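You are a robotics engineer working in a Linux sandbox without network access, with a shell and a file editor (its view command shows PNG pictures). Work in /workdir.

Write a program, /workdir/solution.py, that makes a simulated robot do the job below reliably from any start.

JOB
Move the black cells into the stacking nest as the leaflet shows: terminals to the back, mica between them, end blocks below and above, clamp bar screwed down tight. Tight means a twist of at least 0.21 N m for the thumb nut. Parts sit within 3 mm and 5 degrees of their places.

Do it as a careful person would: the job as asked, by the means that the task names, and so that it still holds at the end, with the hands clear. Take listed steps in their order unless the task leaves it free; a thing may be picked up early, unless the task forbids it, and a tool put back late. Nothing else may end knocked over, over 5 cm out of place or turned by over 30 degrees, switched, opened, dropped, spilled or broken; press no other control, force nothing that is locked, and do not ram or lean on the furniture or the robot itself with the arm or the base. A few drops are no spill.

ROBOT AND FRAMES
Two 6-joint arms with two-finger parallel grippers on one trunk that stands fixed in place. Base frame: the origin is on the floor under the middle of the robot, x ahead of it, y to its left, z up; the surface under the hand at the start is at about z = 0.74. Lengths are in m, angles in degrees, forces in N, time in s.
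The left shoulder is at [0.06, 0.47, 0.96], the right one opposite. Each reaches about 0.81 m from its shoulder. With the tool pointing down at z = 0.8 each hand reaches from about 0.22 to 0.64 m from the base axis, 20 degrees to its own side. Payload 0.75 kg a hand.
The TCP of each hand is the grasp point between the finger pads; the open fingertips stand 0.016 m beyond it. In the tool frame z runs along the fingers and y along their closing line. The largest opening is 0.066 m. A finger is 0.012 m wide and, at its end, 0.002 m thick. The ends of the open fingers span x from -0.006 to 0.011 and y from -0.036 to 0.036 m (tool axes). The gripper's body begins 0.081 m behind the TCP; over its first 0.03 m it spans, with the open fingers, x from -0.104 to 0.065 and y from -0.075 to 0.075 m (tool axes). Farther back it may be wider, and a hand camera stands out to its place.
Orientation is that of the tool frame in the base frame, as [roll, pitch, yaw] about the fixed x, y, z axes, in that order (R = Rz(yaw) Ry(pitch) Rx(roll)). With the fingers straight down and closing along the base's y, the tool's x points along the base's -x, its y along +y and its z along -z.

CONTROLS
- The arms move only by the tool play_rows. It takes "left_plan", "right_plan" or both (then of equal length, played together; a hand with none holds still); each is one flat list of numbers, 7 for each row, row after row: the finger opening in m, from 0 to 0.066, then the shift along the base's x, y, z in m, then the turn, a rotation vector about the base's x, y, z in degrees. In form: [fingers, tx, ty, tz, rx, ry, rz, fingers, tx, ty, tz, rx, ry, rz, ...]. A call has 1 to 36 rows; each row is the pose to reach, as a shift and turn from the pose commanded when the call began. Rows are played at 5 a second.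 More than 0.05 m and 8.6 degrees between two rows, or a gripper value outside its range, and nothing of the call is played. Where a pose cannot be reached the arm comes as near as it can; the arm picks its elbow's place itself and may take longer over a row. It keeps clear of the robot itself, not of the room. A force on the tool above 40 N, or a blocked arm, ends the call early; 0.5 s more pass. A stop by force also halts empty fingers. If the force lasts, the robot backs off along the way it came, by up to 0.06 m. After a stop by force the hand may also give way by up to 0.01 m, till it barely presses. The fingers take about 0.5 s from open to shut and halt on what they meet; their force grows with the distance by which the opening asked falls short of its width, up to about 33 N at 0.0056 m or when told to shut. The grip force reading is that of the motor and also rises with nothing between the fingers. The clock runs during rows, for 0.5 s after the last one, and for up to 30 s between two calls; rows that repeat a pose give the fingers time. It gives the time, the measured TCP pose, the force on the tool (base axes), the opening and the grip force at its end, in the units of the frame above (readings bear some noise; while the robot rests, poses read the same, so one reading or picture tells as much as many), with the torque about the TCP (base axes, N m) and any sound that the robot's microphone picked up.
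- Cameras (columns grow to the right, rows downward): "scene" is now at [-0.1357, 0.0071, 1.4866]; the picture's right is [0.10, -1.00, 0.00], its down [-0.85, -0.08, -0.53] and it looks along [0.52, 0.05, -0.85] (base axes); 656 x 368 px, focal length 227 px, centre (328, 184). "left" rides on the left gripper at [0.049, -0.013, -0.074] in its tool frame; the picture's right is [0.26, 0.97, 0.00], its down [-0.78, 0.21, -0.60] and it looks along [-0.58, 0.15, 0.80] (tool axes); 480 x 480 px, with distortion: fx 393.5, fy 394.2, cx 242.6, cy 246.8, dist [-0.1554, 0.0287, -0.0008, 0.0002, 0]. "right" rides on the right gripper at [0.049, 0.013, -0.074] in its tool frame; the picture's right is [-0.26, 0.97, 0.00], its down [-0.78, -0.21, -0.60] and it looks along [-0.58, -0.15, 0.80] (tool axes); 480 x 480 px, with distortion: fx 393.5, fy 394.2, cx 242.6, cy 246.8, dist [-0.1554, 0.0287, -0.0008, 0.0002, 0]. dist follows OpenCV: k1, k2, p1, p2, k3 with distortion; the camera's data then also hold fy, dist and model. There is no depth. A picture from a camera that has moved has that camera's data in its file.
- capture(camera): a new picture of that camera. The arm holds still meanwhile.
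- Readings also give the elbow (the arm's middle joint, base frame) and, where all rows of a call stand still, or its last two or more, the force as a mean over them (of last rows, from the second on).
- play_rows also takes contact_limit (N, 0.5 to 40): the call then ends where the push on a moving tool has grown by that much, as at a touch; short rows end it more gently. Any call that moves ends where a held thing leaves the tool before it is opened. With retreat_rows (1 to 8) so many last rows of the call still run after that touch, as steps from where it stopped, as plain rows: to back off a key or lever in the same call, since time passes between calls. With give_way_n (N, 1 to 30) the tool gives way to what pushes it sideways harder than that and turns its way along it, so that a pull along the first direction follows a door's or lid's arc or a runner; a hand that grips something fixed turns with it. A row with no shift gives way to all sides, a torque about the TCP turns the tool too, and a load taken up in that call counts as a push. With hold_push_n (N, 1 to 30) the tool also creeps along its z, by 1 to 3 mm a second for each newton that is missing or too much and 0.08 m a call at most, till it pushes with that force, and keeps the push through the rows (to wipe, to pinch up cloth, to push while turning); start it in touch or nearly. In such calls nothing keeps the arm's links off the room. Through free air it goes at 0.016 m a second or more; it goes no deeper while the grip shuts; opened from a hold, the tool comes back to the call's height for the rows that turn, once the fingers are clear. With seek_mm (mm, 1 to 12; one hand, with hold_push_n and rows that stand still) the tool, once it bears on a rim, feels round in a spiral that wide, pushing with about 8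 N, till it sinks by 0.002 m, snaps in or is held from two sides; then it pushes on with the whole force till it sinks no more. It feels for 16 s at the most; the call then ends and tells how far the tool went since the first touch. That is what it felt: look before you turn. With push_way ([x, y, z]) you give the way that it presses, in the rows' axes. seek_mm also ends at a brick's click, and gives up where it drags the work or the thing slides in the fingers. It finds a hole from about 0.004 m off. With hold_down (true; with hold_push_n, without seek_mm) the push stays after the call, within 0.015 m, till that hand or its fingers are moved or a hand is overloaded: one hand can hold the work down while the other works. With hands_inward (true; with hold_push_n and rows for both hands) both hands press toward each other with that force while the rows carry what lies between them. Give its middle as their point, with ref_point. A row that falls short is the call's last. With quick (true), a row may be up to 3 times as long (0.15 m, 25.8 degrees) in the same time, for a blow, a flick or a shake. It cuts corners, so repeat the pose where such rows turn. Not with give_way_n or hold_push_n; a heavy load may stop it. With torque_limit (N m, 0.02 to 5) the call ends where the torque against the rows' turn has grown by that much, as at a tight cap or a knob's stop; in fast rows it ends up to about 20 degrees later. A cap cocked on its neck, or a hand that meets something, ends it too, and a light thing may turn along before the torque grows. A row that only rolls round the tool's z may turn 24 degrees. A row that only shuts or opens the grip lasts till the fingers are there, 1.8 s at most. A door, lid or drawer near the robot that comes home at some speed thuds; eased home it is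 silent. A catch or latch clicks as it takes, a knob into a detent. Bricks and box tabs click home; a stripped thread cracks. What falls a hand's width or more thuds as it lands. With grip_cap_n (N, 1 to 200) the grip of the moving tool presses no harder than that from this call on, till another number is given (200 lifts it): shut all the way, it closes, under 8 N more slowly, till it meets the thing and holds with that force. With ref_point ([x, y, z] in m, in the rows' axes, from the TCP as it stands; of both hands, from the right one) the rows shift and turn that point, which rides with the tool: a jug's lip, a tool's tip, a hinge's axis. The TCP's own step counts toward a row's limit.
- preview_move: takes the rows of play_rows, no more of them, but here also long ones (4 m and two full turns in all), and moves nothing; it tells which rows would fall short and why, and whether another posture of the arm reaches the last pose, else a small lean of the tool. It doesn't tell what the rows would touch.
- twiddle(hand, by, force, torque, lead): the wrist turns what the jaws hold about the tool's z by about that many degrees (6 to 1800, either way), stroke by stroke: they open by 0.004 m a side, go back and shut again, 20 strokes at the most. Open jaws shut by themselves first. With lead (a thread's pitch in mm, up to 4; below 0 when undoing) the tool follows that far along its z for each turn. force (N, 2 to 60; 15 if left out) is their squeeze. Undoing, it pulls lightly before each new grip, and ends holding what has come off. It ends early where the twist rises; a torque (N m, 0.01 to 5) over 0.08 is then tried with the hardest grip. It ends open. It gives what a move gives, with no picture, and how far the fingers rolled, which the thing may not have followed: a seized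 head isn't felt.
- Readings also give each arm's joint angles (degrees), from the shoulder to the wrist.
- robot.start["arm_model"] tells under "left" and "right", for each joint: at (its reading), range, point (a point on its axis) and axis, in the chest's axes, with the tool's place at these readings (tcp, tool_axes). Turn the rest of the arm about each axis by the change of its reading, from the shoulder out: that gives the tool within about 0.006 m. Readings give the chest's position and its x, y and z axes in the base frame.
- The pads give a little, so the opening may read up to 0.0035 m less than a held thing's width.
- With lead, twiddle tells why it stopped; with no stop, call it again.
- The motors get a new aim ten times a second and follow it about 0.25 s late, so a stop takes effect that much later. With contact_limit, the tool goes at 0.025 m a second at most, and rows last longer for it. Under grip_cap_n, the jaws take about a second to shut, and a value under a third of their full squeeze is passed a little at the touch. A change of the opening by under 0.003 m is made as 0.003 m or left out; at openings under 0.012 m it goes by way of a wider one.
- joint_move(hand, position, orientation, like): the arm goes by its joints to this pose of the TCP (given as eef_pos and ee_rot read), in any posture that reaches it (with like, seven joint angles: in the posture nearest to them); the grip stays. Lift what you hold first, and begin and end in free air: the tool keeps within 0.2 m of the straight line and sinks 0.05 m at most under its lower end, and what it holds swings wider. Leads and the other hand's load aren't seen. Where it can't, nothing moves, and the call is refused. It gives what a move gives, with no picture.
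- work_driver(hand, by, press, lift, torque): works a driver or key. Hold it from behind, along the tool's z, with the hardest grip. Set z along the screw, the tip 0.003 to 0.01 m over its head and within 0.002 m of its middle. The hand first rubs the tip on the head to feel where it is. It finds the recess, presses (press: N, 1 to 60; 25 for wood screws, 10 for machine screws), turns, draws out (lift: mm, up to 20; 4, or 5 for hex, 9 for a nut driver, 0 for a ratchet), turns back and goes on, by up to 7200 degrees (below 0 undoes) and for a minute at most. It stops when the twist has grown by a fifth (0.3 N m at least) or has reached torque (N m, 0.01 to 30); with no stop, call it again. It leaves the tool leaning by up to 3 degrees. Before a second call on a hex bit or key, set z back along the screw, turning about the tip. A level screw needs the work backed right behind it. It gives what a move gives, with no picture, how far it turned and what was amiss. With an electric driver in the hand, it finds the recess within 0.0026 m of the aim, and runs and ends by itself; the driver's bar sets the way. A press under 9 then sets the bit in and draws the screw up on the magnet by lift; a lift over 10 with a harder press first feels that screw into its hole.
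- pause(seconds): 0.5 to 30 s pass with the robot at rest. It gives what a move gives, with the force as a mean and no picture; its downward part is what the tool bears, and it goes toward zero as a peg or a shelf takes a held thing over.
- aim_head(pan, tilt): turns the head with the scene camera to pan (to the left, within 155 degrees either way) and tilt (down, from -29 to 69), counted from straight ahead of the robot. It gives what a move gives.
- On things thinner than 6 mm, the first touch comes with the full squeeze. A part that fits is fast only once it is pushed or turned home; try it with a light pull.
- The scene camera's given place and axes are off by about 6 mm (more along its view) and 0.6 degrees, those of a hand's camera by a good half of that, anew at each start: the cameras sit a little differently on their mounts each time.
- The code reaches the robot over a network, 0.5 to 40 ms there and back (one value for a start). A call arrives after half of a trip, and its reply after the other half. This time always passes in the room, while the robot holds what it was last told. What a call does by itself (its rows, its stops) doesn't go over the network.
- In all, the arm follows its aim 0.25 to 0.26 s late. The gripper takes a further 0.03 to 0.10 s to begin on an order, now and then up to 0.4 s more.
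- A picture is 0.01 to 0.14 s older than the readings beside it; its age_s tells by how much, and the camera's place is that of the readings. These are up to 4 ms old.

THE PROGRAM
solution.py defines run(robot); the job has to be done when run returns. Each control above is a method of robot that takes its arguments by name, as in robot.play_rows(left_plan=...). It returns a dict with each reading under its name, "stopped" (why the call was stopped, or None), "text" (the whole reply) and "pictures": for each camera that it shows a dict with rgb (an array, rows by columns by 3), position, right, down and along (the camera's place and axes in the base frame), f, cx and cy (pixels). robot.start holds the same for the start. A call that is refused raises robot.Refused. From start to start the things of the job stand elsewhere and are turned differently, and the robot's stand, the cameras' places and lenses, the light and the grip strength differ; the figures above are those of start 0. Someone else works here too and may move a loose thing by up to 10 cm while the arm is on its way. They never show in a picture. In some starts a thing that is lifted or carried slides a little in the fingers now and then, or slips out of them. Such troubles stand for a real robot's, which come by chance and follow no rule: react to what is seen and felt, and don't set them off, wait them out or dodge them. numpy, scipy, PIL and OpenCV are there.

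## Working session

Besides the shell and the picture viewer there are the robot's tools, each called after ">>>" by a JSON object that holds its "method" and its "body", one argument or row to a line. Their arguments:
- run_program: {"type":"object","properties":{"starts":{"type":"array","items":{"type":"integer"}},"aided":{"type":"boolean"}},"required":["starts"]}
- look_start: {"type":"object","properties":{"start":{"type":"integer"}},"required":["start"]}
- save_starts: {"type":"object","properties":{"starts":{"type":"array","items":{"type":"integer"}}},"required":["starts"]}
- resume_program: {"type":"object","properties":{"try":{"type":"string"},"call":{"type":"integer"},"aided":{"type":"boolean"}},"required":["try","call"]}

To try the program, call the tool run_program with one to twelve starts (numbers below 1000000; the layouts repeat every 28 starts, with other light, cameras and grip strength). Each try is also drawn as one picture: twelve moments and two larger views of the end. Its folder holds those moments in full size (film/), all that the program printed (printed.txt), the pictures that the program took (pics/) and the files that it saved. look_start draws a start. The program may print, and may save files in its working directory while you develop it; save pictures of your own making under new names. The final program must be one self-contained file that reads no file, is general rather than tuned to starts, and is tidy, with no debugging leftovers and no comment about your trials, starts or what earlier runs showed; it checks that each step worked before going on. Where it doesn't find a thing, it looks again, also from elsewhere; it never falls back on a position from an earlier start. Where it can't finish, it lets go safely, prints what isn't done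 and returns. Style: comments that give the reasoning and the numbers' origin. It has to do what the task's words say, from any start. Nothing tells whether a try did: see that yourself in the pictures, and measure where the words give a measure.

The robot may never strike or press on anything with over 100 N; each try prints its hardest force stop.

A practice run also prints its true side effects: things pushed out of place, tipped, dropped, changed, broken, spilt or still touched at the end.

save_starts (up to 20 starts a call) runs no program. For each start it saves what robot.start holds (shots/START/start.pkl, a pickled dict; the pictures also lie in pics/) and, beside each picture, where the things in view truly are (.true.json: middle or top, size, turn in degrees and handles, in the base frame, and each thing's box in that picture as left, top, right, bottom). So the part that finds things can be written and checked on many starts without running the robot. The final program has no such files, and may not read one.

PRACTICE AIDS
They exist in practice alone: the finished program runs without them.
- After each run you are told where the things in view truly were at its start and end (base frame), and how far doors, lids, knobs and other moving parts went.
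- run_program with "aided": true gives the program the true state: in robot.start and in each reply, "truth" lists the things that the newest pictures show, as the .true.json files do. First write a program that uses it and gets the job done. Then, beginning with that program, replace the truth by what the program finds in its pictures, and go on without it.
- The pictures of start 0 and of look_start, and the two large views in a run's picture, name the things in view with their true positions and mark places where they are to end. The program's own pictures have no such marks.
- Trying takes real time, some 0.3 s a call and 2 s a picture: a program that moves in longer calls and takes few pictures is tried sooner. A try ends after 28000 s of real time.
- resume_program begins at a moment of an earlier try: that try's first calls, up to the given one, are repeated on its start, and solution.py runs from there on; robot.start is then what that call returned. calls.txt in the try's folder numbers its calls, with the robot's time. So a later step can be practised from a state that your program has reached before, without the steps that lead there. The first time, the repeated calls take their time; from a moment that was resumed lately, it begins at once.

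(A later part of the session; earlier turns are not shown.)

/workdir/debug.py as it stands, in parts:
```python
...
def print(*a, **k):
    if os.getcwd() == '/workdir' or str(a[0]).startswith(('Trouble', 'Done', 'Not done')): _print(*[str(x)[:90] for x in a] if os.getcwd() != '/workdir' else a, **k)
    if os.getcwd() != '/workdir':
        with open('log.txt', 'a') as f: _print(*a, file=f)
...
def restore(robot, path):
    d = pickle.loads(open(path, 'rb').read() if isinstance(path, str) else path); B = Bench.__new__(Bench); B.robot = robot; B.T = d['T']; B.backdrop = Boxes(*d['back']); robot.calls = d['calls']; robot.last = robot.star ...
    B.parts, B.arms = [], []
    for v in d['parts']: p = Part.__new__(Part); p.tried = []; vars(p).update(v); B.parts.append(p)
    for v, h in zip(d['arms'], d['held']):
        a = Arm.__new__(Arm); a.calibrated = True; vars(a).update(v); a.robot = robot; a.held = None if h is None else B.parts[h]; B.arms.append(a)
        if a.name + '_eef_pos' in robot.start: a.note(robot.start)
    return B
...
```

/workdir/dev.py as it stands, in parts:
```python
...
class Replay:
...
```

```bash
cd /workdir && grep -n -E "Trouble|CHECKPOINT" runs/041_start164/log.txt | head -30; n=$(grep -n "Trouble" runs/041_start164/log.txt | head -1 | cut -d: -f1); sed -n "$((n-32)),$((n+45))p" runs/041_start164/log.txt | cut -c1-200
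```

```text
70:CHECKPOINT 0 call 13 t=37.3,29.8 cpu=12
94:CHECKPOINT 1 call 39 t=51.7,99.8 cpu=29
120:CHECKPOINT 2 call 71 t=177.8,131.0 cpu=63
145:CHECKPOINT 3 call 95 t=206.6,250.8 cpu=94
167:CHECKPOINT 4 call 119 t=317.8,279.4 cpu=125
192:Trouble: the mica has slipped out
248:CHECKPOINT 4 call 184 t=448.4,466.2 cpu=173
275:CHECKPOINT 5 call 214 t=448.4,526.4 cpu=198
297:CHECKPOINT 6 call 236 t=587.7,551.1 cpu=225
319:CHECKPOINT 7 call 258 t=599.8,631.0 cpu=235
341:CHECKPOINT 8 call 279 t=682.6,648.4 cpu=253
363:CHECKPOINT 9 call 299 t=694.9,724.5 cpu=264
390:CHECKPOINT 10 call 328 t=786.6,743.0 cpu=284
391:Trouble: no mica is to be found
436:CHECKPOINT 10 call 358 t=843.9,861.7 cpu=300
437:Trouble: no mica is to be found
482:CHECKPOINT 10 call 388 t=919.6,937.4 cpu=316
483:Trouble: no mica is to be found
528:CHECKPOINT 10 call 418 t=995.4,1013.1 cpu=332
529:Trouble: no mica is to be found
575:CHECKPOINT 10 call 450 t=1075.0,1093.1 cpu=349
576:Trouble: no mica is to be found
621:CHECKPOINT 10 call 480 t=1151.2,1168.6 cpu=364
622:Trouble: no mica is to be found
667:CHECKPOINT 10 call 510 t=1226.0,1243.4 cpu=379
668:Trouble: no mica is to be found
713:CHECKPOINT 10 call 540 t=1300.5,1318.4 cpu=394
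714:Trouble: no mica is to be found
760:CHECKPOINT 10 call 572 t=1380.1,1397.7 cpu=410
761:Trouble: no mica is to be found
  look32 c114 left fix 214/243 d=[-0.1  0.2  0.6  0.   0.  -0. ] | 268/337 d=[ 0.   0.  -0.3  0.1 -0.2 -0.1]
    held lean-24.3 tilt-0.0 yaw-179.8 x0.0 al-6.0 d-4.4 at [0.7, -0.4, 133.2, -5.2, -4.3, 0.5] 0.0521
    entered 16 13 [ 0.7  0.2 -2.3  0.5  0.2  0.1]
      lower [-1.1  1.6 -5.4  0.5  0.3  0. ] F[3.1, -1.2, -0.5] T[0.12, 0.06, -0.08] 
    release [-0.4, 1.9, 85.8, 0.7, -5.8, 0.1] F[3.1, -1.2, -0.5] T[0.12, 0.06, -0.08]  room [2.7] [ -40.5   73.8   21.7  -15.8   65.2 -128.3]
  look33 c118 left fix 567/618 d=[ 0.   0.1  0.4 -0.1  0.  -0. ] | 253/281 d=[ 0.2  0.  -1.5  0.8 -2.3 -0.3]
    rests [0.2, 0.0, 56.5, 0.8, -2.3, -0.3] 0.88
CHECKPOINT 4 call 119 t=317.8,279.4 cpu=125
  look34 c122 right fix 296/395 d=[-0.3  0.4 -0.2  0.2  0.2 -0. ] | 160/160 d=[-0.2  1.3  0.3 -0.1  0.2  0. ]
    take mica right lean12.0 tilt0.0 yaw180.0 x0.0 al-24.0 d-4.0 off [ 2.4  0.7 30.   0.5  1.7  0.2]
  look35 c126 right fix 265/379 d=[-0.1  0.  -0.4  0.1 -0.   0. ] | 169/169 d=[ 0.1  0.2 -0.1  0.1 -0.   0. ]
    take mica right lean12.0 tilt0.0 yaw180.0 x-0.0 al-24.0 d-4.0 off [ 2.7  0.6 18.5  0.   0.1  0. ]
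  look36 c130 right fix 265/384 d=[ 0.1  0.2  0.2  0.  -0.  -0. ] | 167/167 d=[ 0.   0.1  0.   0.   0.  -0. ]
    take mica right lean12.0 tilt0.0 yaw180.0 x-0.0 al-24.0 d-4.0 off [ 2.3  0.6 20.2  0.1  0.2  0.3]
  look37 c132 right fix 269/387 d=[-0.  -0.1 -0.1 -0.  -0.   0. ] | 168/168 d=[ 0.   0.1 -0.  -0.  -0.   0. ]
    take mica right lean12.0 tilt0.0 yaw180.0 x0.0 al-24.0 d-4.0 off [ 1.4  0.2 20.6  0.   0.1  0.1]
    at grip [ 2.3  0.5  0.6  0.  -0.5 -0.1] touch False F[-1.4, 0.0, 0.6] T[0.0, -0.06, 0.02] 
    opening 0.0508 32.7
  look38 c138 right fix 259/318 d=[-0.1  0.2 -0.3  0.1  0.  -0. ] | 157/157 d=[ 0.8  0.2 -0.5 -0.1 -0.  -0.7]
    held lean12.0 tilt-0.0 yaw179.3 x-0.1 al-22.6 d-3.7 at [-57.2, -380.9, 45.8, -0.1, 0.4, 0.3] 0.0508
    to seat 3.8 [-14.   8. -14.   0.   0.] fall 25
  look39 c140 right fix 136/147 d=[ 1.5 -0.5  3.   0.1 -0.3 -0.1] | 145/157 d=[ 0.1  0.  -0.1  0.   0.  -0. ]
    held lean12.0 tilt-0.0 yaw179.3 x-0.1 al-22.5 d-3.7 at [-2.9, 2.1, 184.8, 7.8, -14.0, -1.7] 0.0508
  look40 c143 right fix 132/138 d=[-0.  -0.2  0.6 -0.  -0.  -0. ] | 171/172 d=[ 0.1  0.   0.  -0.  -0.1 -0. ]
    held lean12.0 tilt-0.0 yaw179.3 x-0.1 al-22.4 d-3.7 at [-2.0, 1.7, 171.3, 7.9, -13.7, -1.8] 0.0508
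  look41 c145 right fix 135/139 d=[-0.1 -0.1  0.3 -0.  -0.   0. ] | 152/153 d=[-0.  0. -0.  0.  0.  0.]
    held lean12.0 tilt-0.0 yaw179.3 x-0.0 al-22.4 d-3.7 at [-1.7, 1.6, 172.0, 8.0, -13.6, -1.8] 0.0508
  look42 c147 right fix 138/143 d=[-0.  -0.1  0.2 -0.  -0.  -0. ] | 153/153 d=[-0. -0.  0. -0.  0.  0.]
    held lean12.0 tilt-0.0 yaw179.3 x-0.0 al-22.4 d-3.7 at [-1.5, 1.5, 172.2, 8.0, -13.6, -1.8] 0.0508
    STOP F[-5.4, -5.0, -1.1] T[0.09, -0.08, -0.01] stopped in row 8 (right hand): the held thing left the tool; the commanded pose is now the measured one
  look43 c150 right fix 199/243 d=[-0.3 -0.2 -0.9  0.1 -0.1 -0.2] | 25/68 d=[-1.6  0.9  1.9 -5.1 -3.6  6.2]
    held lean12.0 tilt-0.0 yaw179.3 x-0.0 al-22.4 d-3.7 at [1.2, 0.3, 132.5, 5.1, -13.9, -1.5] 0.0
Trouble: the mica has slipped out
      head cell [-0.3, -0.4, 40.1, -0.1, -3.0, -0.0] 11 13
      head cell [0.2, 0.0, 56.5, 0.8, -2.3, -0.3] 24 66
      head cell [-7.4, 380.2, 23.1, 0.1, 1.3, 0.1] 62 73
      head cell [82.4, 207.6, 22.9, 0.0, 1.7, 0.4] 33 39
      head cell [-7.8, 207.0, 22.5, -0.5, -1.9, 180.0] 53 56
      head cell [80.3, 378.8, 25.0, 1.7, -1.1, -180.0] 47 56
      head mica [49.4, -216.8, 11.8, 0.1, -0.7, 178.3] 44 44
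      head mica [-55.9, -382.5, 11.5, 0.0, 0.0, -0.0] 3 45
      head mica [-58.2, -211.3, 11.5, 0.0, 0.1, -1.0] 51 51
      head mica [-0.3, 0.5, 49.1, 0.4, 0.3, 0.4] 0 0
      head mica [22.2, -383.0, 11.6, 0.5, 0.4, 3.6] 41 41
      head block [-0.3, 0.1, 27.5, 0.2, -0.0, -179.7] 0 0
      head block [124.6, -207.3, 15.4, -0.3, 3.0, -1.5] 37 37
      head bar [-107.4, 0.1, 6.2, 0.1, 1.4, -0.3] 55 58
      head nut [-177.7, 120.2, 9.2, -0.2, -0.1, -0.4] 28 28
      head nut [-171.3, 28.6, 9.0, -0.2, -0.0, -0.2] 25 29
      candidate mica [  2. -12.] 5 0.59
      candidate mica [-76.   0.] 0 0.29
  look44 c154 scene fix 474/561 d=[-0.6 -5.  -0.6  0.2 -0.3  0.3]
  look45 c156 left fix 210/240 d=[-0.6 -0.  -0.2 -0.1 -0.1 -0.3] | 133/135 d=[-0.3 -0.1  0.2  0.   1.  -0.2]
  look46 c158 left fix 212/219 d=[-0.2 -0.7  0.2 -0.  -0.1  0.1] | 122/134 d=[ 0.7 -0.9 -0.3 -0.1  1.1 -0.2]
  look47 c160 left fix 629/738 d=[ 0.5 -0.2  0.1  0.1  0.2  0. ] | 23/30 d=[-0.3 -0.2  0.1 -0.2  0.2  0.2]
  look48 c163 right fix 124/184 d=[ 0.4  0.1 -0.4 -0.  -0.2  0. ] | 81/85 d=[-0.2  0.9 -1.2  0.5  3.3  0.8]
  look49 c165 right fix 364/500 d=[ 0.1 -0.7 -0.8 -0.3 -0.1 -0.1] | 92/92 d=[ 0.  -0.7 -0.3  0.3  0.8  0. ]
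      head cell [0.4, -0.8, 40.7, -0.2, -3.0, 0.2] 14 15
      head cell [0.2, 0.0, 56.5, 0.8, -2.3, -0.3] 24 66
      head cell [-7.5, 380.4, 23.1, 0.2, 1.2, 0.2] 62 74
      head cell [83.2, 206.7, 22.7, -0.1, 1.1, 0.1] 30 37
      head cell [-7.9, 206.8, 22.7, 0.4, -3.2, 179.9] 50 52
      head cell [81.6, 379.7, 24.5, 0.3, -3.1, 179.5] 46 52
      head mica [49.5, -216.4, 11.6, -0.2, -2.0, 178.6] 44 45
      head mica [-58.2, -212.0, 11.2, 0.3, 0.8, -0.9] 48 49
      head mica [-0.3, 0.5, 49.1, 0.4, 0.3, 0.4] 0 0
      head mica [22.2, -382.7, 11.5, 0.3, 1.9, 3.4] 41 41
      head block [-0.3, 0.1, 27.5, 0.2, -0.0, -179.7] 0 0
      head block [124.8, -207.1, 14.6, 0.2, 3.3, -0.9] 37 37
      head bar [-107.4, -0.0, 6.3, 0.3, 1.2, 0.2] 57 58
      head nut [-178.0, 120.0, 9.1, -0.2, 0.2, -0.2] 29 29
      head nut [-171.5, 29.1, 8.9, -0.1, -0.1, -0.1] 29 29
      candidate mica [  2. -12.] 5 0.67
      candidate mica [-76.  -3.] 0 0.29
  look50 c167 scene fix 505/581 d=[ 0.2 -5.2 -0.7  0.2 -0.3  0.3]
  look51 c169 left fix 337/365 d=[ 0.2 -1.2  1.7  0.1 -0.   0. ]
      candidate mica [2. 0.] 0 0.75
  look52 c171 left fix 109/124 d=[ 0.1  0.3 -0.2  0.  -0.1  0. ]
```

```bash
cd /workdir && sed -n 236,275p runs/041_start164/log.txt | cut -c1-200; cat mont.py; cd runs/041_start164 && python3 - <<'E'
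import cv2,numpy as np
ims=[cv2.resize(cv2.imread(f'v{n:03d}.jpg'),(528,528)) if n not in(44,) else cv2.copyMakeBorder(cv2.imread(f'v{n:03d}.jpg')[:,64:592],80,80,0,0,0) for n in (43,44,47,51,55,59)]
cv2.imwrite('/workdir/tmp/m.png',np.vstack([np.hstack(ims[:3]),np.hstack(ims[3:])]))
E
```

```text
      candidate mica [2. 0.] 0 0.75
  look52 c171 left fix 109/124 d=[ 0.1  0.3 -0.2  0.  -0.1  0. ]
  look53 c173 left fix 271/295 d=[-0.4  0.6 -1.4  0.  -0.  -0.1]
  look54 c175 left fix 637/712 d=[-0.2 -0.4  1.  -0.   0.1  0. ]
      candidate mica [2. 3.] 0 0.65
  look55 c178 right fix 243/274 d=[ 0.6  0.3  0.2  0.  -0.  -0. ]
      candidate mica [-1. 12.] 5 0.62
  look56 c180 right fix 105/142 d=[ 0.4  0.3 -0.6  0.1 -0.  -0. ]
  look57 c182 right fix 314/401 d=[-0.1 -1.6 -0.3 -0.2 -0.1 -0. ]
  look58 c184 right fix 509/597 d=[ 0.6 -1.4 -0.   0.1 -0.1  0. ]
      candidate mica [2. 0.] 0 0.82
    missing ['mica']
CHECKPOINT 4 call 184 t=448.4,466.2 cpu=173
  look59 c186 right fix 482/534 d=[-0.4  0.6  0.3  0.3  0.2 -0.1] | 157/157 d=[-1.   0.6 -0.1  0.   0.1 -0.1]
    take mica right lean12.0 tilt0.0 yaw180.0 x0.0 al-24.0 d-4.0 off [ 1.3  1.5 28.8  0.4  3.2  0.1]
  look60 c190 right fix 444/518 d=[-0.3  0.1 -0.3  0.1  0.1  0. ] | 166/166 d=[-0.1 -0.1  0.1  0.  -0.  -0. ]
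    take mica right lean12.0 tilt0.0 yaw180.0 x0.0 al-24.0 d-4.0 off [ 0.6  1.2 20.   0.   0.   0.1]
    at grip [-0.2  0.4  0.1 -0.   0.   0.1] touch False F[-0.5, -0.6, 2.2] T[-0.1, 0.1, 0.05] 
    opening 0.0508 33.1
  look61 c194 right fix 381/406 d=[ 0.1  0.1 -0.1  0.  -0.   0. ] | 168/168 d=[ 0.2 -0.4 -0.5  0.4 -0.1  0.6]
    held lean12.1 tilt-0.2 yaw-179.3 x-0.1 al-23.0 d-4.3 at [-58.3, -211.1, 46.1, 0.1, -0.0, -1.4] 0.0508
    to seat 3.8 [-14.   8. -14.   0.   0.] fall 25
  look62 c196 right fix 153/154 d=[ 1.2  0.4  0.4  0.2 -0.1 -0.1] | 145/176 d=[ 0.   0.   0.  -0.   0.  -0.1]
    held lean12.1 tilt-0.2 yaw-179.4 x-0.1 al-23.0 d-4.3 at [-2.4, 3.2, 180.7, 8.1, -13.6, -1.7] 0.0508
  look63 c200 right fix 144/146 d=[ 0.3  0.1  0.1  0.   0.  -0. ] | 147/176 d=[ 0.  0. -0.  0. -0.  0.]
    held lean12.1 tilt-0.2 yaw-179.4 x-0.1 al-23.0 d-4.3 at [-1.8, 0.0, 173.9, 7.8, -13.6, -1.9] 0.0508
  look64 c204 right fix 150/151 d=[-0.2  0.3 -0.1  0.   0.   0. ] | 157/179 d=[-0.   0.4 -0.8  0.   0.6  0.4]
    held lean12.7 tilt-0.2 yaw-179.0 x0.4 al-22.8 d-5.3 at [-3.0, 0.9, 169.6, 7.4, -13.1, -2.3] 0.0508
  look65 c206 right fix 147/148 d=[ 0.   0.2  0.   0.  -0.   0. ] | 143/178 d=[-0.  -0.1  0.2 -0.1 -0.1 -0. ]
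    held lean12.6 tilt-0.1 yaw-179.1 x0.3 al-22.9 d-5.1 at [-1.4, 2.7, 172.1, 8.3, -13.5, -1.7] 0.0508
      lower [ 0.7 -0.6 -0.5 -0.1  0.   0. ] F[-4.6, -4.9, -1.1] T[0.09, 0.0, -0.01] 
      lower [ 0.3 -0.2  1.1  0.1 -0.  -0.1] F[-0.2, -1.3, 0.9] T[-0.05, 0.11, -0.01] 
  look66 c209 right fix 235/268 d=[-0.4 -1.4  0.8 -0.1 -0.1 -0.2] | 133/151 d=[-0.  -0.   0.1 -0.  -0.  -0. ]
    held lean12.5 tilt-0.1 yaw-179.1 x0.2 al-23.0 d-4.9 at [-1.2, -0.4, 126.6, 4.5, -13.9, -1.3] 0.0508
    entered 14 15 [-1.2 -0.8  1.2  0.1  0.  -0.2]
      lower [ 0.8 -1.2 -1.7  0.1  0.  -0.5] F[-4.2, -4.2, -0.1] T[0.1, -0.06, -0.09] 
    release [-0.3, -2.0, 89.7, 0.1, -13.9, -0.5] F[-4.2, -4.2, -0.1] T[0.1, -0.06, -0.09]  room [7.2] [ 45.   68.8  29.4  -2.9  62.9 -49.3]
  look67 c213 right fix 528/717 d=[ 0.2  0.2 -0.2  0.1  0.1  0. ] | 39/39 d=[0.  0.1 2.5 0.6 0.3 0.2]
    rests [0.0, 0.1, 69.0, 0.6, 0.3, 0.2] 0.89
CHECKPOINT 5 call 214 t=448.4,526.4 cpu=198
import sys,cv2,numpy as np,os
def mont(files,out,cols=3,scale=1.0,rot=False):
    ims=[]
    for f in files:
        im=cv2.imread(f) if isinstance(f,str) else f.copy()
        if rot: im=np.ascontiguousarray(im[::-1,::-1])
        if scale!=1: im=cv2.resize(im,None,fx=scale,fy=scale,interpolation=cv2.INTER_CUBIC if scale>1 else cv2.INTER_AREA)
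        if isinstance(f,str): cv2.putText(im,os.path.basename(f)[:-4],(5,20),0,0.6,(0,0,255),2)
        ims.append(im)
    H=max(i.shape[0] for i in ims);W=max(i.shape[1] for i in ims)
    ims=[cv2.copyMakeBorder(i,0,H-i.shape[0],0,W-i.shape[1],0) for i in ims]
    while len(ims)%cols: ims.append(np.zeros_like(ims[0]))
    cv2.imwrite(out,np.vstack([np.hstack(ims[i:i+cols]) for i in range(0,len(ims),cols)]))
if __name__=='__main__':
    out,cols,scale,rot=sys.argv[1],int(sys.argv[2]),float(sys.argv[3]),int(sys.argv[4])
    mont(sys.argv[5:],out,cols,scale,rot)
```

View /workdir/tmp/m.png

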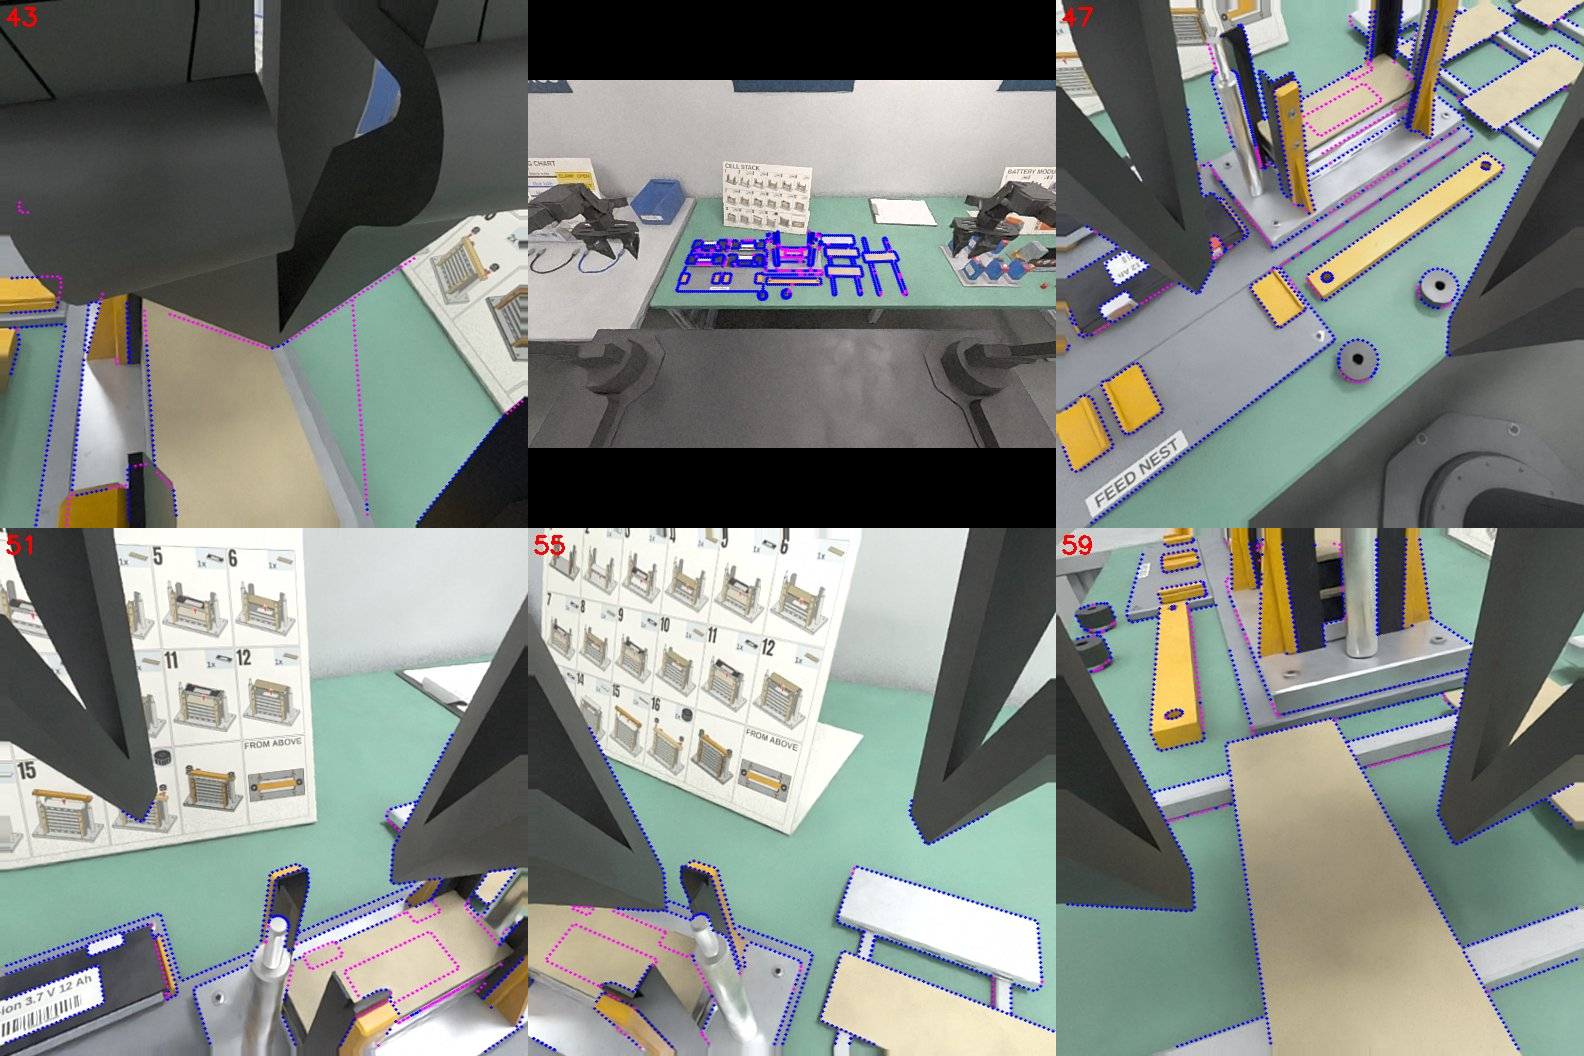

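```bash
cd /workdir && n=$(grep -n "Trouble" runs/041_start157/log.txt | head -1 | cut -d: -f1); sed -n "$((n-5)),$((n+60))p" runs/041_start157/log.txt | grep -v "head " | cut -c1-200; ls runs/041_start157/*.pkl | head -5
```

```text
        fit 16 21 [110.4, -75.4, 9.4, -0.1, -0.1, -0.0]
  look8 c25 right fix 181/204 d=[ 0.6 -1.5  0.  -0.1 -0.   0.1] | 26/28 d=[-0.4 -0.9  0.   0.  -0.1 -0. ]
    missing []
CHECKPOINT 0 call 25 t=61.4,66.4 cpu=14
  look9 c27 right fix 55/77 d=[-0.7 -2.2 -3.5 -0.4  0.1 -0.1] | 15/75 d=[-8.6  7.9 12.7  3.4  8.6 -0.4]
Trouble: a nut isn't where it was
  look10 c31 scene fix 456/546 d=[-0.9  4.2  1.7 -0.2 -0.2 -0.1]
  look11 c33 left fix 148/169 d=[ 2.2  0.5 -1.9  0.1 -0.3 -0.1] | 133/135 d=[ 0.3 -0.6 -0.8  0.6  1.3 -0.3]
  look12 c35 left fix 368/405 d=[-0.4  0.4  0.9  0.   0.2  0.1] | 135/136 d=[ 0.5 -0.3  0.2  0.   1.2 -0.2]
  look13 c38 right fix 184/210 d=[-0.4  0.2  1.4  0.2 -0.1  0.1] | 0/28 d=[ 0.  0.  0.  0.  0. -0.]
  look14 c41 left fix 516/542 d=[-2.  -0.5  0.2  0.   0.3 -0.1] | 0/31 d=[-0. -0.  0.  0. -0.  0.]
    not confirmed nut [110.0, -76.4, 9.0, 0.0, -0.1, -0.0]
  look15 c44 right fix 424/532 d=[-0.4  0.8  0.1 -0.1  0.1 -0.2] | 90/90 d=[-1.2  0.6 -2.8 -0.   2.7 -0.1]
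      candidate nut [104.   0.] 0 0.77
        fit 24 24 [115.7, 0.6, 9.2, 0.0, 0.0, 0.0]
  look16 c46 scene fix 468/558 d=[-0.7  5.1  1.2 -0.2 -0.2 -0.2]
  look17 c48 left fix 375/394 d=[-0.   0.1  0.6  0.1 -0.   0.1] | 17/18 d=[ 3.2 -0.6  0.2 -0.  -0.1 -0. ]
    missing []
CHECKPOINT 0 call 48 t=126.3,120.9 cpu=19
Trouble: no nut is within reach
runs/041_start157/ck108.pkl
runs/041_start157/ck123.pkl
runs/041_start157/ck138.pkl
runs/041_start157/ck153.pkl
runs/041_start157/ck168.pkl
```

```bash
cd /workdir && n=$(grep -n "didn't get down" runs/041_start152/log.txt | head -1 | cut -d: -f1); sed -n "$((n-14)),$((n+175))p" runs/041_start152/log.txt | grep -v -E "head (cell|mica|nut|bar)" | cut -c1-200
```

```text
    take block right lean55.0 tilt0.0 yaw160.0 x-1.6 al-30.0 d0.8 off [ 1.4 34.2 34.7  0.8  2.   1.2]
  look149 c484 right fix 98/177 d=[ 0.   0.6 -0.  -0.   0.1  0. ] | 146/146 d=[ 0.2 -0.9  0.2 -0.1  0.1 -0. ]
    take block right lean55.0 tilt0.0 yaw160.0 x-1.5 al-30.0 d0.5 off [ 1.8  0.5 18.9  0.2  0.6  0.6]
  look150 c488 right fix 90/184 d=[-0.1 -0.1 -0.1  0.   0.1 -0. ] | 147/147 d=[-0.  -0.2  0.1 -0.1  0.  -0. ]
    take block right lean55.0 tilt0.0 yaw160.0 x-1.5 al-30.0 d0.4 off [ 2.4  4.9 15.8  0.6  0.1  0.6]
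  look151 c492 right fix 87/165 d=[-0.   0.   0.3 -0.  -0.   0.1] | 142/143 d=[ 0.  -0.1  0.1  0.   0.1  0.1]
    take block right lean55.0 tilt-0.0 yaw160.0 x-1.5 al-30.0 d0.3 off [ 1.   3.2 20.2  0.1  0.2  0.4]
  look152 c494 right fix 91/171 d=[ 0.   0.   0.1 -0.  -0.   0. ] | 143/145 d=[-0.1 -0.1  0.1 -0.   0.   0. ]
    take block right lean55.0 tilt0.0 yaw160.0 x-1.4 al-30.0 d0.3 off [ 0.2  3.3 20.   0.2  0.1  0.1]
  look153 c497 right fix 90/169 d=[ 0.2 -0.1  0.2 -0.  -0.  -0. ] | 144/145 d=[ 0.1  0.  -0.  -0.  -0.  -0. ]
    take block right lean55.0 tilt-0.0 yaw160.0 x-1.4 al-30.0 d0.3 off [ 0.9  3.9 20.8  0.1  0.   0.3]
  look154 c501 right fix 88/163 d=[-0.2 -0.  -0.1 -0.   0.1  0.1] | 144/145 d=[ 0.1 -0.1  0.  -0.   0.   0.1]
    take block right lean55.0 tilt-0.0 yaw160.0 x-1.4 al-30.0 d0.2 off [ 1.6  4.6 20.6  0.1  0.1  0.2]
    at grip [ 4.7  1.3 11.6  0.6 -1.1 -0. ] touch True F[-18.3, -4.9, 8.1] T[-0.01, -0.06, -0.08] 
Trouble: the fingers didn't get down beside the block
      head block [0.3, -0.5, 27.4, 0.2, 0.5, 0.2] 0 0
      head block [153.5, -240.4, 13.4, 0.2, 18.7, 0.1] 43 43
  look155 c512 scene fix 833/903 d=[ 3.   1.4 -2.9 -0.1 -0.   0. ]
  look156 c514 left fix 532/577 d=[-0.5 -0.8  0.9 -0.2 -0.3  0.1] | 26/29 d=[-0.1 -0.5  0.  -0.2 -0.1  0.2]
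  look157 c516 left fix 513/584 d=[-0.6 -0.2 -0.2  0.1  0.1  0.1] | 28/28 d=[ 0.8 -1.3 -0.1 -8.1 -2.5  1.4]
  look158 c519 right fix 183/225 d=[-0.4  0.9 -0.7  0.1  0.  -0.1] | 82/82 d=[-0.3  0.5 -1.2 -0.1  5.1 -0.3]
    missing []
CHECKPOINT 12 call 519 t=957.3,962.0 cpu=190
  look159 c521 right fix 123/198 d=[-0.5  2.5  3.5 -0.  -0.4  0.4] | 117/125 d=[-0.4  2.6 -0.6  0.3  3.1  0.1]
    take block right lean55.0 tilt0.0 yaw160.0 x-1.7 al-60.0 d1.0 off [ 1.   7.  32.7  1.2  1.9  0.5]
  look160 c525 right fix 139/214 d=[ 0.6  1.2 -0.   0.  -0.2  0.2] | 107/115 d=[ 0.2  0.2  0.4 -0.1  0.   0.1]
    take block right lean55.0 tilt0.0 yaw160.0 x-1.5 al-60.0 d0.4 off [ 0.4  4.  19.5  0.4  0.   0.2]
  look161 c528 right fix 141/221 d=[-0.   0.4  0.   0.   0.   0. ] | 108/116 d=[ 0.2  0.2 -0.1  0.   0.1 -0. ]
    take block right lean55.0 tilt0.0 yaw160.0 x-1.6 al-60.0 d0.6 off [ 0.6  3.2 19.6  0.1  0.1  0. ]
  look162 c530 right fix 139/218 d=[-0.   0.3  0.3  0.1  0.   0. ] | 107/117 d=[ 0.1  0.1 -0.  -0.   0.1 -0. ]
    take block right lean55.0 tilt0.0 yaw160.0 x-1.6 al-60.0 d0.7 off [ 0.5  3.1 19.5  0.1  0.1  0. ]
  look163 c532 right fix 137/218 d=[-0.1  0.1  0.   0.   0.   0. ] | 107/118 d=[-0.   0.  -0.1 -0.  -0.  -0. ]
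    take block right lean55.0 tilt0.0 yaw160.0 x-1.6 al-60.0 d0.8 off [ 0.6  3.  19.5  0.1  0.2  0. ]
  look164 c534 right fix 141/215 d=[ 0.  -0.2 -0.4 -0.  -0.   0. ] | 109/117 d=[ 0.   0.1 -0.   0.  -0.1  0.1]
    take block right lean55.0 tilt-0.0 yaw160.0 x-1.6 al-60.0 d0.8 off [ 0.6  3.3 20.   0.   0.3  0. ]
  look165 c536 right fix 139/214 d=[ 0.  0. -0. -0.  0.  0.] | 108/121 d=[-0. -0. -0.  0.  0. -0.]
    take block right lean55.0 tilt-0.0 yaw160.0 x-1.6 al-60.0 d0.8 off [ 0.9  3.2 20.5  0.   0.2  0.1]
    at grip [-0.  -0.6  0.9  0.1  0.1 -0.3] touch True F[-6.7, -2.3, 3.5] T[-0.04, 0.09, 0.09] 
    opening 0.0 24.9
Trouble: the fingers didn't get the block
      head block [0.3, -0.5, 27.4, 0.2, 0.5, 0.2] 0 0
      head block [153.3, -236.7, 12.9, 0.2, 18.7, 0.1] 0 44
      candidate block [ 200. -210.] 140 0.78
        fit 25 35 [210.7, -212.2, 6.1, 0.0, -0.1, 140.0]
      candidate block [ 314. -450.] 85 0.4
        fit 3 10 [324.0, -453.7, 6.0, 0.0, -0.0, 85.3]
      candidate block [293. 234.] 110 0.36
        fit 4 13 [303.1, 237.6, 6.0, -0.0, 0.0, 110.6]
      candidate block [ 269. -489.] 175 0.35
        fit 2 13 [278.5, -492.4, 6.0, 0.0, 0.0, 175.1]
      candidate block [332. 201.] 5 0.35
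        fit 0 0 [342.2, 204.8, 6.0, 0.0, 0.0, 5.0]
      candidate block [ 332. -498.] 5 0.29
        fit 0 0 [342.2, -501.8, 6.0, 0.0, 0.0, 5.0]
      candidate block [140. 453.] 95 0.56
      candidate block [ -7. 498.] 135 0.51
      candidate block [  80. -186.] 135 0.49
      candidate block [ 326. -285.] 0 0.49
      candidate block [ 122. -447.] 175 0.34
      candidate block [89. 90.] 15 0.32
      candidate block [119. 435.] 95 0.58
      candidate block [-13. 489.] 135 0.57
      candidate block [  59. -183.] 135 0.49
      candidate block [68. 84.] 15 0.35
      candidate block [332. 450.] 5 0.34
      candidate block [ 101. -441.] 0 0.32
  look166 c542 scene fix 837/901 d=[ 2.9  0.3 -3.4 -0.1 -0.1  0.2]
  look167 c544 left fix 534/575 d=[ 0.  -0.3  0.2 -0.1 -0.1 -0. ] | 24/29 d=[ 0.1 -0.1 -0.  -0.3  0.1  0.4]
  look168 c546 left fix 518/592 d=[-0.4 -0.1 -0.2  0.1  0.   0. ] | 25/30 d=[-0.6  0.9  0.1 -0.2  0.1  0. ]
      head block [0.3, -0.5, 27.4, 0.2, 0.5, 0.2] 0 0
      candidate block [ 200. -210.] 140 0.78
        fit 24 35 [210.2, -211.9, 6.1, 0.1, -0.0, 140.5]
      candidate block [ 314. -453.] 85 0.41
        fit 3 10 [324.0, -457.0, 6.0, 0.0, -0.0, 85.5]
      candidate block [290. 234.] 110 0.36
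        fit 4 13 [300.2, 237.1, 6.0, -0.0, -0.0, 111.0]
      candidate block [332. 201.] 5 0.35
        fit 0 0 [342.2, 204.8, 6.0, 0.0, 0.0, 5.0]
      candidate block [ 269. -492.] 175 0.34
        fit 1 12 [278.4, -495.7, 6.0, 0.0, 0.0, 175.2]
      candidate block [ 335. -498.] 0 0.29
        fit 0 0 [345.2, -501.8, 6.0, 0.0, 0.0, 0.0]
      candidate block [131. 453.] 95 0.56
      candidate block [ -7. 498.] 135 0.56
      candidate block [ 326. -285.] 0 0.52
      candidate block [  80. -186.] 135 0.49
      candidate block [332. 471.] 5 0.38
      candidate block [ 122. -447.] 175 0.34
      candidate block [116. 435.] 95 0.56
      candidate block [-22. 483.] 135 0.56
      candidate block [  59. -183.] 135 0.47
      candidate block [332. 459.] 5 0.35
      candidate block [68. 84.] 15 0.34
      candidate block [ 101. -441.] 0 0.33
  look169 c548 scene fix 830/905 d=[ 2.8  0.9 -2.9 -0.2 -0.1  0.2]
  look170 c550 left fix 287/297 d=[-0.1 -0.6 -0.6 -0.1  0.  -0.2]
      candidate block [290.  84.] 95 0.48
        fit 15 34 [305.2, 86.8, 6.3, 1.2, 0.7, 100.1]
      candidate block [257.  39.] 10 0.38
        fit 38 51 [267.4, 41.5, 6.1, -0.2, -0.0, 12.1]
      candidate block [341.  39.] 5 0.35
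        fit 12 30 [350.6, 38.5, 6.0, 0.1, 0.1, 4.5]
      candidate block [ 287. -156.] 105 0.34
        fit 12 41 [295.1, -162.0, 6.0, 0.5, -0.3, 108.4]
      candidate block [215. 210.] 10 0.3
        fit 19 24 [228.9, 216.0, 6.4, -0.2, 0.2, 12.0]
      candidate block [266. 192.] 100 0.29
        fit 14 20 [281.3, 197.4, 6.4, 0.8, 0.2, 101.7]
      candidate block [ 296. -201.] 10 0.45
      candidate block [329.  21.] 0 0.42
      candidate block [287.  66.] 90 0.25
      candidate block [ 257. -222.] 75 0.24
      candidate block [ 263. -177.] 175 0.51
      candidate block [311.  63.] 90 0.34
      candidate block [311.  21.] 165 0.3
      candidate block [ 218. -186.] 75 0.22
  look171 c552 left fix 304/326 d=[ 0.3 -0.1  0.8 -0.3 -0.2 -0.1]
      candidate block [287. 222.] 100 0.66
        fit 28 40 [295.4, 217.1, 6.1, 0.1, -0.2, 102.1]
      candidate block [335. 186.] 5 0.41
        fit 8 17 [342.5, 179.1, 6.0, 0.2, 0.2, 6.5]
      candidate block [311. 267.] 0 0.56
      candidate block [266. 231.] 75 0.39
      candidate block [263. 465.] 95 0.35
      candidate block [146. 243.] 95 0.24
      candidate block [281. 279.] 175 0.47
      candidate block [227. 243.] 80 0.41
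      candidate block [200. 450.] 85 0.29
  look172 c554 left fix 472/498 d=[-0.3  0.3  0.2 -0.2 -0.3 -0.1]
      candidate block [254. 213.] 100 0.58
        fit 27 36 [278.0, 212.8, 6.9, 1.9, 0.3, 100.9]
      candidate block [305. 177.] 10 0.5
        fit 10 16 [318.6, 172.3, 6.0, 0.7, 0.1, 9.6]
      candidate block [266. 138.] 85 0.45
        fit 7 22 [284.7, 131.5, 6.5, 1.2, -0.4, 83.1]
      candidate block [ 95. 219.] 65 0.39
      candidate block [ 56. 465.] 90 0.35
      candidate block [104. 261.] 115 0.22
      candidate block [ 59. 204.] 25 0.39
      candidate block [ 83. 252.] 105 0.28
      candidate block [ -7. 450.] 85 0.28
  look173 c556 left fix 607/687 d=[-0.1 -0.6 -0.4  0.2  0.2  0. ]
      candidate block [ 203. -198.] 140 0.52
        fit 25 25 [218.0, -210.5, 6.2, -0.3, -0.3, 143.0]
      candidate block [260. -39.] 15 0.39
        fit 20 26 [285.2, -39.7, 7.1, 0.4, 0.7, 13.1]
      candidate block [284.  54.] 75 0.32
        fit 9 25 [300.4, 58.1, 6.3, 0.4, -0.1, 79.0]
```

```bash
cd /workdir && n=$(grep -n "no block is to be" runs/041_start152/log.txt | tail -1 | cut -d: -f1); sed -n "$((n)),$((n+150))p" runs/041_start152/log.txt | grep -v -E "head (cell|mica|nut|bar)|candidate" | cut -c1-200 | head -60; cat > t11.py <<'E'
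from dev import *
B=restore(Replay(None),'runs/041_start152/ck519.pkl')
for T in B.backdrop.T: print(T[:3,3]*1000)
E
python3 t11.py | tr '\n' ' '; grep -E "take block|CHECKPOINT 12|at grip.*True" runs/041_start152/log.txt | head -8
```

```text
Trouble: no block is to be found
      head block [0.3, -0.5, 27.4, 0.2, 0.5, 0.2] 0 0
        fit 23 35 [210.4, -212.0, 6.1, 0.0, -0.0, 140.2]
        fit 0 10 [324.1, -453.2, 6.0, 0.0, -0.0, 85.0]
        fit 4 13 [303.1, 237.6, 6.0, -0.0, 0.0, 110.6]
        fit 0 0 [342.2, 204.8, 6.0, 0.0, 0.0, 5.0]
        fit 2 13 [275.8, -492.5, 6.0, -0.0, -0.0, 174.8]
        fit 13 29 [232.6, 157.4, 6.4, 0.4, 0.3, 7.8]
  look272 c792 scene fix 829/909 d=[ 2.3  1.7 -2.7 -0.2 -0.1  0.1]
  look273 c794 left fix 529/572 d=[-0.3 -0.   0.  -0.1 -0.1  0.1] | 24/26 d=[ 0.1 -0.   0.1  0.1 -0.   0.1]
  look274 c796 left fix 527/590 d=[-0.4 -0.1 -0.1  0.1  0.   0.1] | 26/30 d=[-0.7 -0.4  0.1 -0.1  0.1  0.1]
      head block [0.3, -0.5, 27.4, 0.2, 0.5, 0.2] 0 0
        fit 17 36 [211.8, -206.9, 6.2, -0.1, 0.1, 144.7]
        fit 1 10 [324.0, -453.3, 6.0, 0.0, -0.0, 85.0]
        fit 4 13 [303.1, 237.6, 6.0, -0.0, 0.0, 110.6]
        fit 2 13 [275.6, -495.8, 6.0, -0.0, -0.0, 175.0]
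        fit 0 0 [342.2, 204.8, 6.0, 0.0, 0.0, 5.0]
        fit 16 29 [233.0, 159.3, 6.4, 0.3, 0.3, 8.2]
  look275 c798 scene fix 837/909 d=[ 2.5  1.8 -2.8 -0.2 -0.1  0.1]
  look276 c800 left fix 277/290 d=[-0.1 -1.   0.  -0.1 -0.  -0.2]
        fit 14 28 [304.2, 90.1, 6.2, 1.2, 0.6, 99.4]
        fit 39 51 [267.4, 41.7, 6.2, -0.2, -0.3, 12.2]
        fit 11 27 [351.9, 38.9, 6.1, -0.3, 0.2, 6.5]
        fit 13 45 [296.8, -164.8, 6.1, 1.0, 0.4, 105.3]
        fit 19 24 [228.9, 216.0, 6.4, -0.3, 0.2, 12.0]
        fit 14 20 [280.8, 200.3, 6.4, 0.7, -0.3, 102.5]
  look277 c802 left fix 307/328 d=[ 0.6 -0.2  0.4 -0.2 -0.3 -0. ]
        fit 29 42 [295.7, 217.0, 6.2, -0.0, 0.0, 102.2]
        fit 9 17 [343.8, 178.7, 6.0, 0.2, 0.2, 6.3]
  look278 c804 left fix 471/492 d=[-0.1  0.2 -0.3 -0.1 -0.2 -0.1]
        fit 26 36 [278.8, 212.9, 6.7, 1.4, 0.6, 101.0]
        fit 11 13 [313.2, 171.1, 5.8, 0.5, -0.1, 10.1]
        fit 4 17 [280.9, 130.1, 6.5, 1.1, -0.4, 78.3]
  look279 c806 left fix 596/681 d=[ 0.   0.2 -0.2  0.3  0.2  0. ]
        fit 23 23 [217.9, -210.2, 6.3, 0.1, -0.3, 142.7]
        fit 25 30 [271.2, 27.4, 6.9, -0.0, 0.8, 12.2]
        fit 10 22 [298.8, 60.7, 6.2, 0.3, -0.0, 76.9]
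        fit 7 10 [221.9, -281.3, 6.2, 0.6, 0.1, 45.9]
  look280 c809 right fix 73/80 d=[ 1.1 -0.2  0.8 -0.1 -0.3 -0.1] | 32/76 d=[ 6.8  9.3  0.5 -0.2  0.1  6.2]
  look281 c812 left fix 152/166 d=[-0.8 -0.7 -0.2  0.   0.1 -0.2] | 22/51 d=[ 9.1 -1.1  0.4  0.4  1.1  4.8]
    not confirmed block [221.9, -281.3, 6.2, 0.6, 0.1, 45.9]
  look282 c815 right fix 247/288 d=[-0.2  0.3 -0.6  0.   0.1 -0.1]
        fit 26 41 [208.0, -225.2, 11.5, 4.1, -0.3, 139.6]
  look283 c817 right fix 87/102 d=[-0.3 -0.2  0.9 -0.   0.   0. ] | 71/81 d=[ 9.5 16.3 -0.8 -1.  -0.2  2.1]
    missing []
CHECKPOINT 12 call 817 t=1720.5,1729.8 cpu=374
  look284 c819 right fix 5/6 d=[ 1.5 -0.8  1.9 -0.2 -0.5  0.1] | 109/119 d=[-0.4  0.7 -1.1  0.3 -0.5  0.8]
    take block right lean42.0 tilt0.0 yaw0.0 x-0.0 al54.0 d-0.8 off [ 1.8  4.4 35.4  1.6  0.4  0.8]
  look285 c823 right fix 40/44 d=[ 0.2  0.6  1.   0.1  0.1 -0. ] | 111/126 d=[ 0.4  1.1  1.3 -0.2  0.2 -0.1]
    take block right lean42.0 tilt-0.0 yaw0.0 x-0.0 al54.0 d-2.4 off [ 0.8  4.  20.4  0.6  0.   0.4]
  look286 c827 right fix 34/41 d=[ 0.2 -0.2 -0.  -0.  -0.   0. ] | 114/127 d=[ 0.  -0.1  0.1  0.1  0.   0.1]
    take block right lean42.0 tilt-0.0 yaw0.0 x-0.0 al54.0 d-2.6 off [ 1.1  2.4 20.6  0.1  0.1  0.1]
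    at grip [-0.4 -0.5  0.6 -0.2  0.1 -0.2] touch True F[-7.1, -4.0, 6.6] T[-0.07, 0.11, 0.06] 
[ 327.9 -600.   140.1] [ 333.9 -570.   140.1] [ 333.9 -540.   140.1] [ 333.9 -510.   140.1] [ 339.9 -480.   140.1] [ 339.9 -450.   140.1] [ 339.9 -150.   140.1] [ 333.9 -120.   140.1] [327.9 -90.  140.1] [321.9 -60.  140.1] [321.9 -30.  140.1] [315.9   0.  140.1] [309.9  30.  140.1] [309.9  60.  140.1] [300.9  90.  140.1] [294.9 120.  140.1] [288.9 150.  140.1] [288.9 180.  140.1] [282.9 210.  140.1] [327.9 240.  140.1] [222.9 570.  140.1]     take block left lean24.0 tilt0.0 yaw0.0 x0.0 al-42.0 d-4.0 off [ 3.6 19.1 27.5  2.9  0.8  0.9]
    take block left lean24.0 tilt0.0 yaw-0.0 x0.0 al-42.0 d-4.0 off [ 0.7  0.6 18.   0.1  0.1  0.1]
CHECKPOINT 12 call 479 t=903.0,829.4 cpu=182
    take block right lean55.0 tilt0.0 yaw160.0 x-1.6 al-30.0 d0.8 off [ 1.4 34.2 34.7  0.8  2.   1.2]
    take block right lean55.0 tilt0.0 yaw160.0 x-1.5 al-30.0 d0.5 off [ 1.8  0.5 18.9  0.2  0.6  0.6]
    take block right lean55.0 tilt0.0 yaw160.0 x-1.5 al-30.0 d0.4 off [ 2.4  4.9 15.8  0.6  0.1  0.6]
    take block right lean55.0 tilt-0.0 yaw160.0 x-1.5 al-30.0 d0.3 off [ 1.   3.2 20.2  0.1  0.2  0.4]
    take block right lean55.0 tilt0.0 yaw160.0 x-1.4 al-30.0 d0.3 off [ 0.2  3.3 20.   0.2  0.1  0.1]
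```

```bash
cd /workdir && python3 mont.py tmp/m.png 3 1 0 runs/041_start152/v154.jpg runs/041_start152/v165.jpg runs/041_start152/v173.jpg runs/041_start157/v009.jpg runs/041_start157/v017.jpg runs/041_start152/v166.jpg
```

```text
(no output)
```

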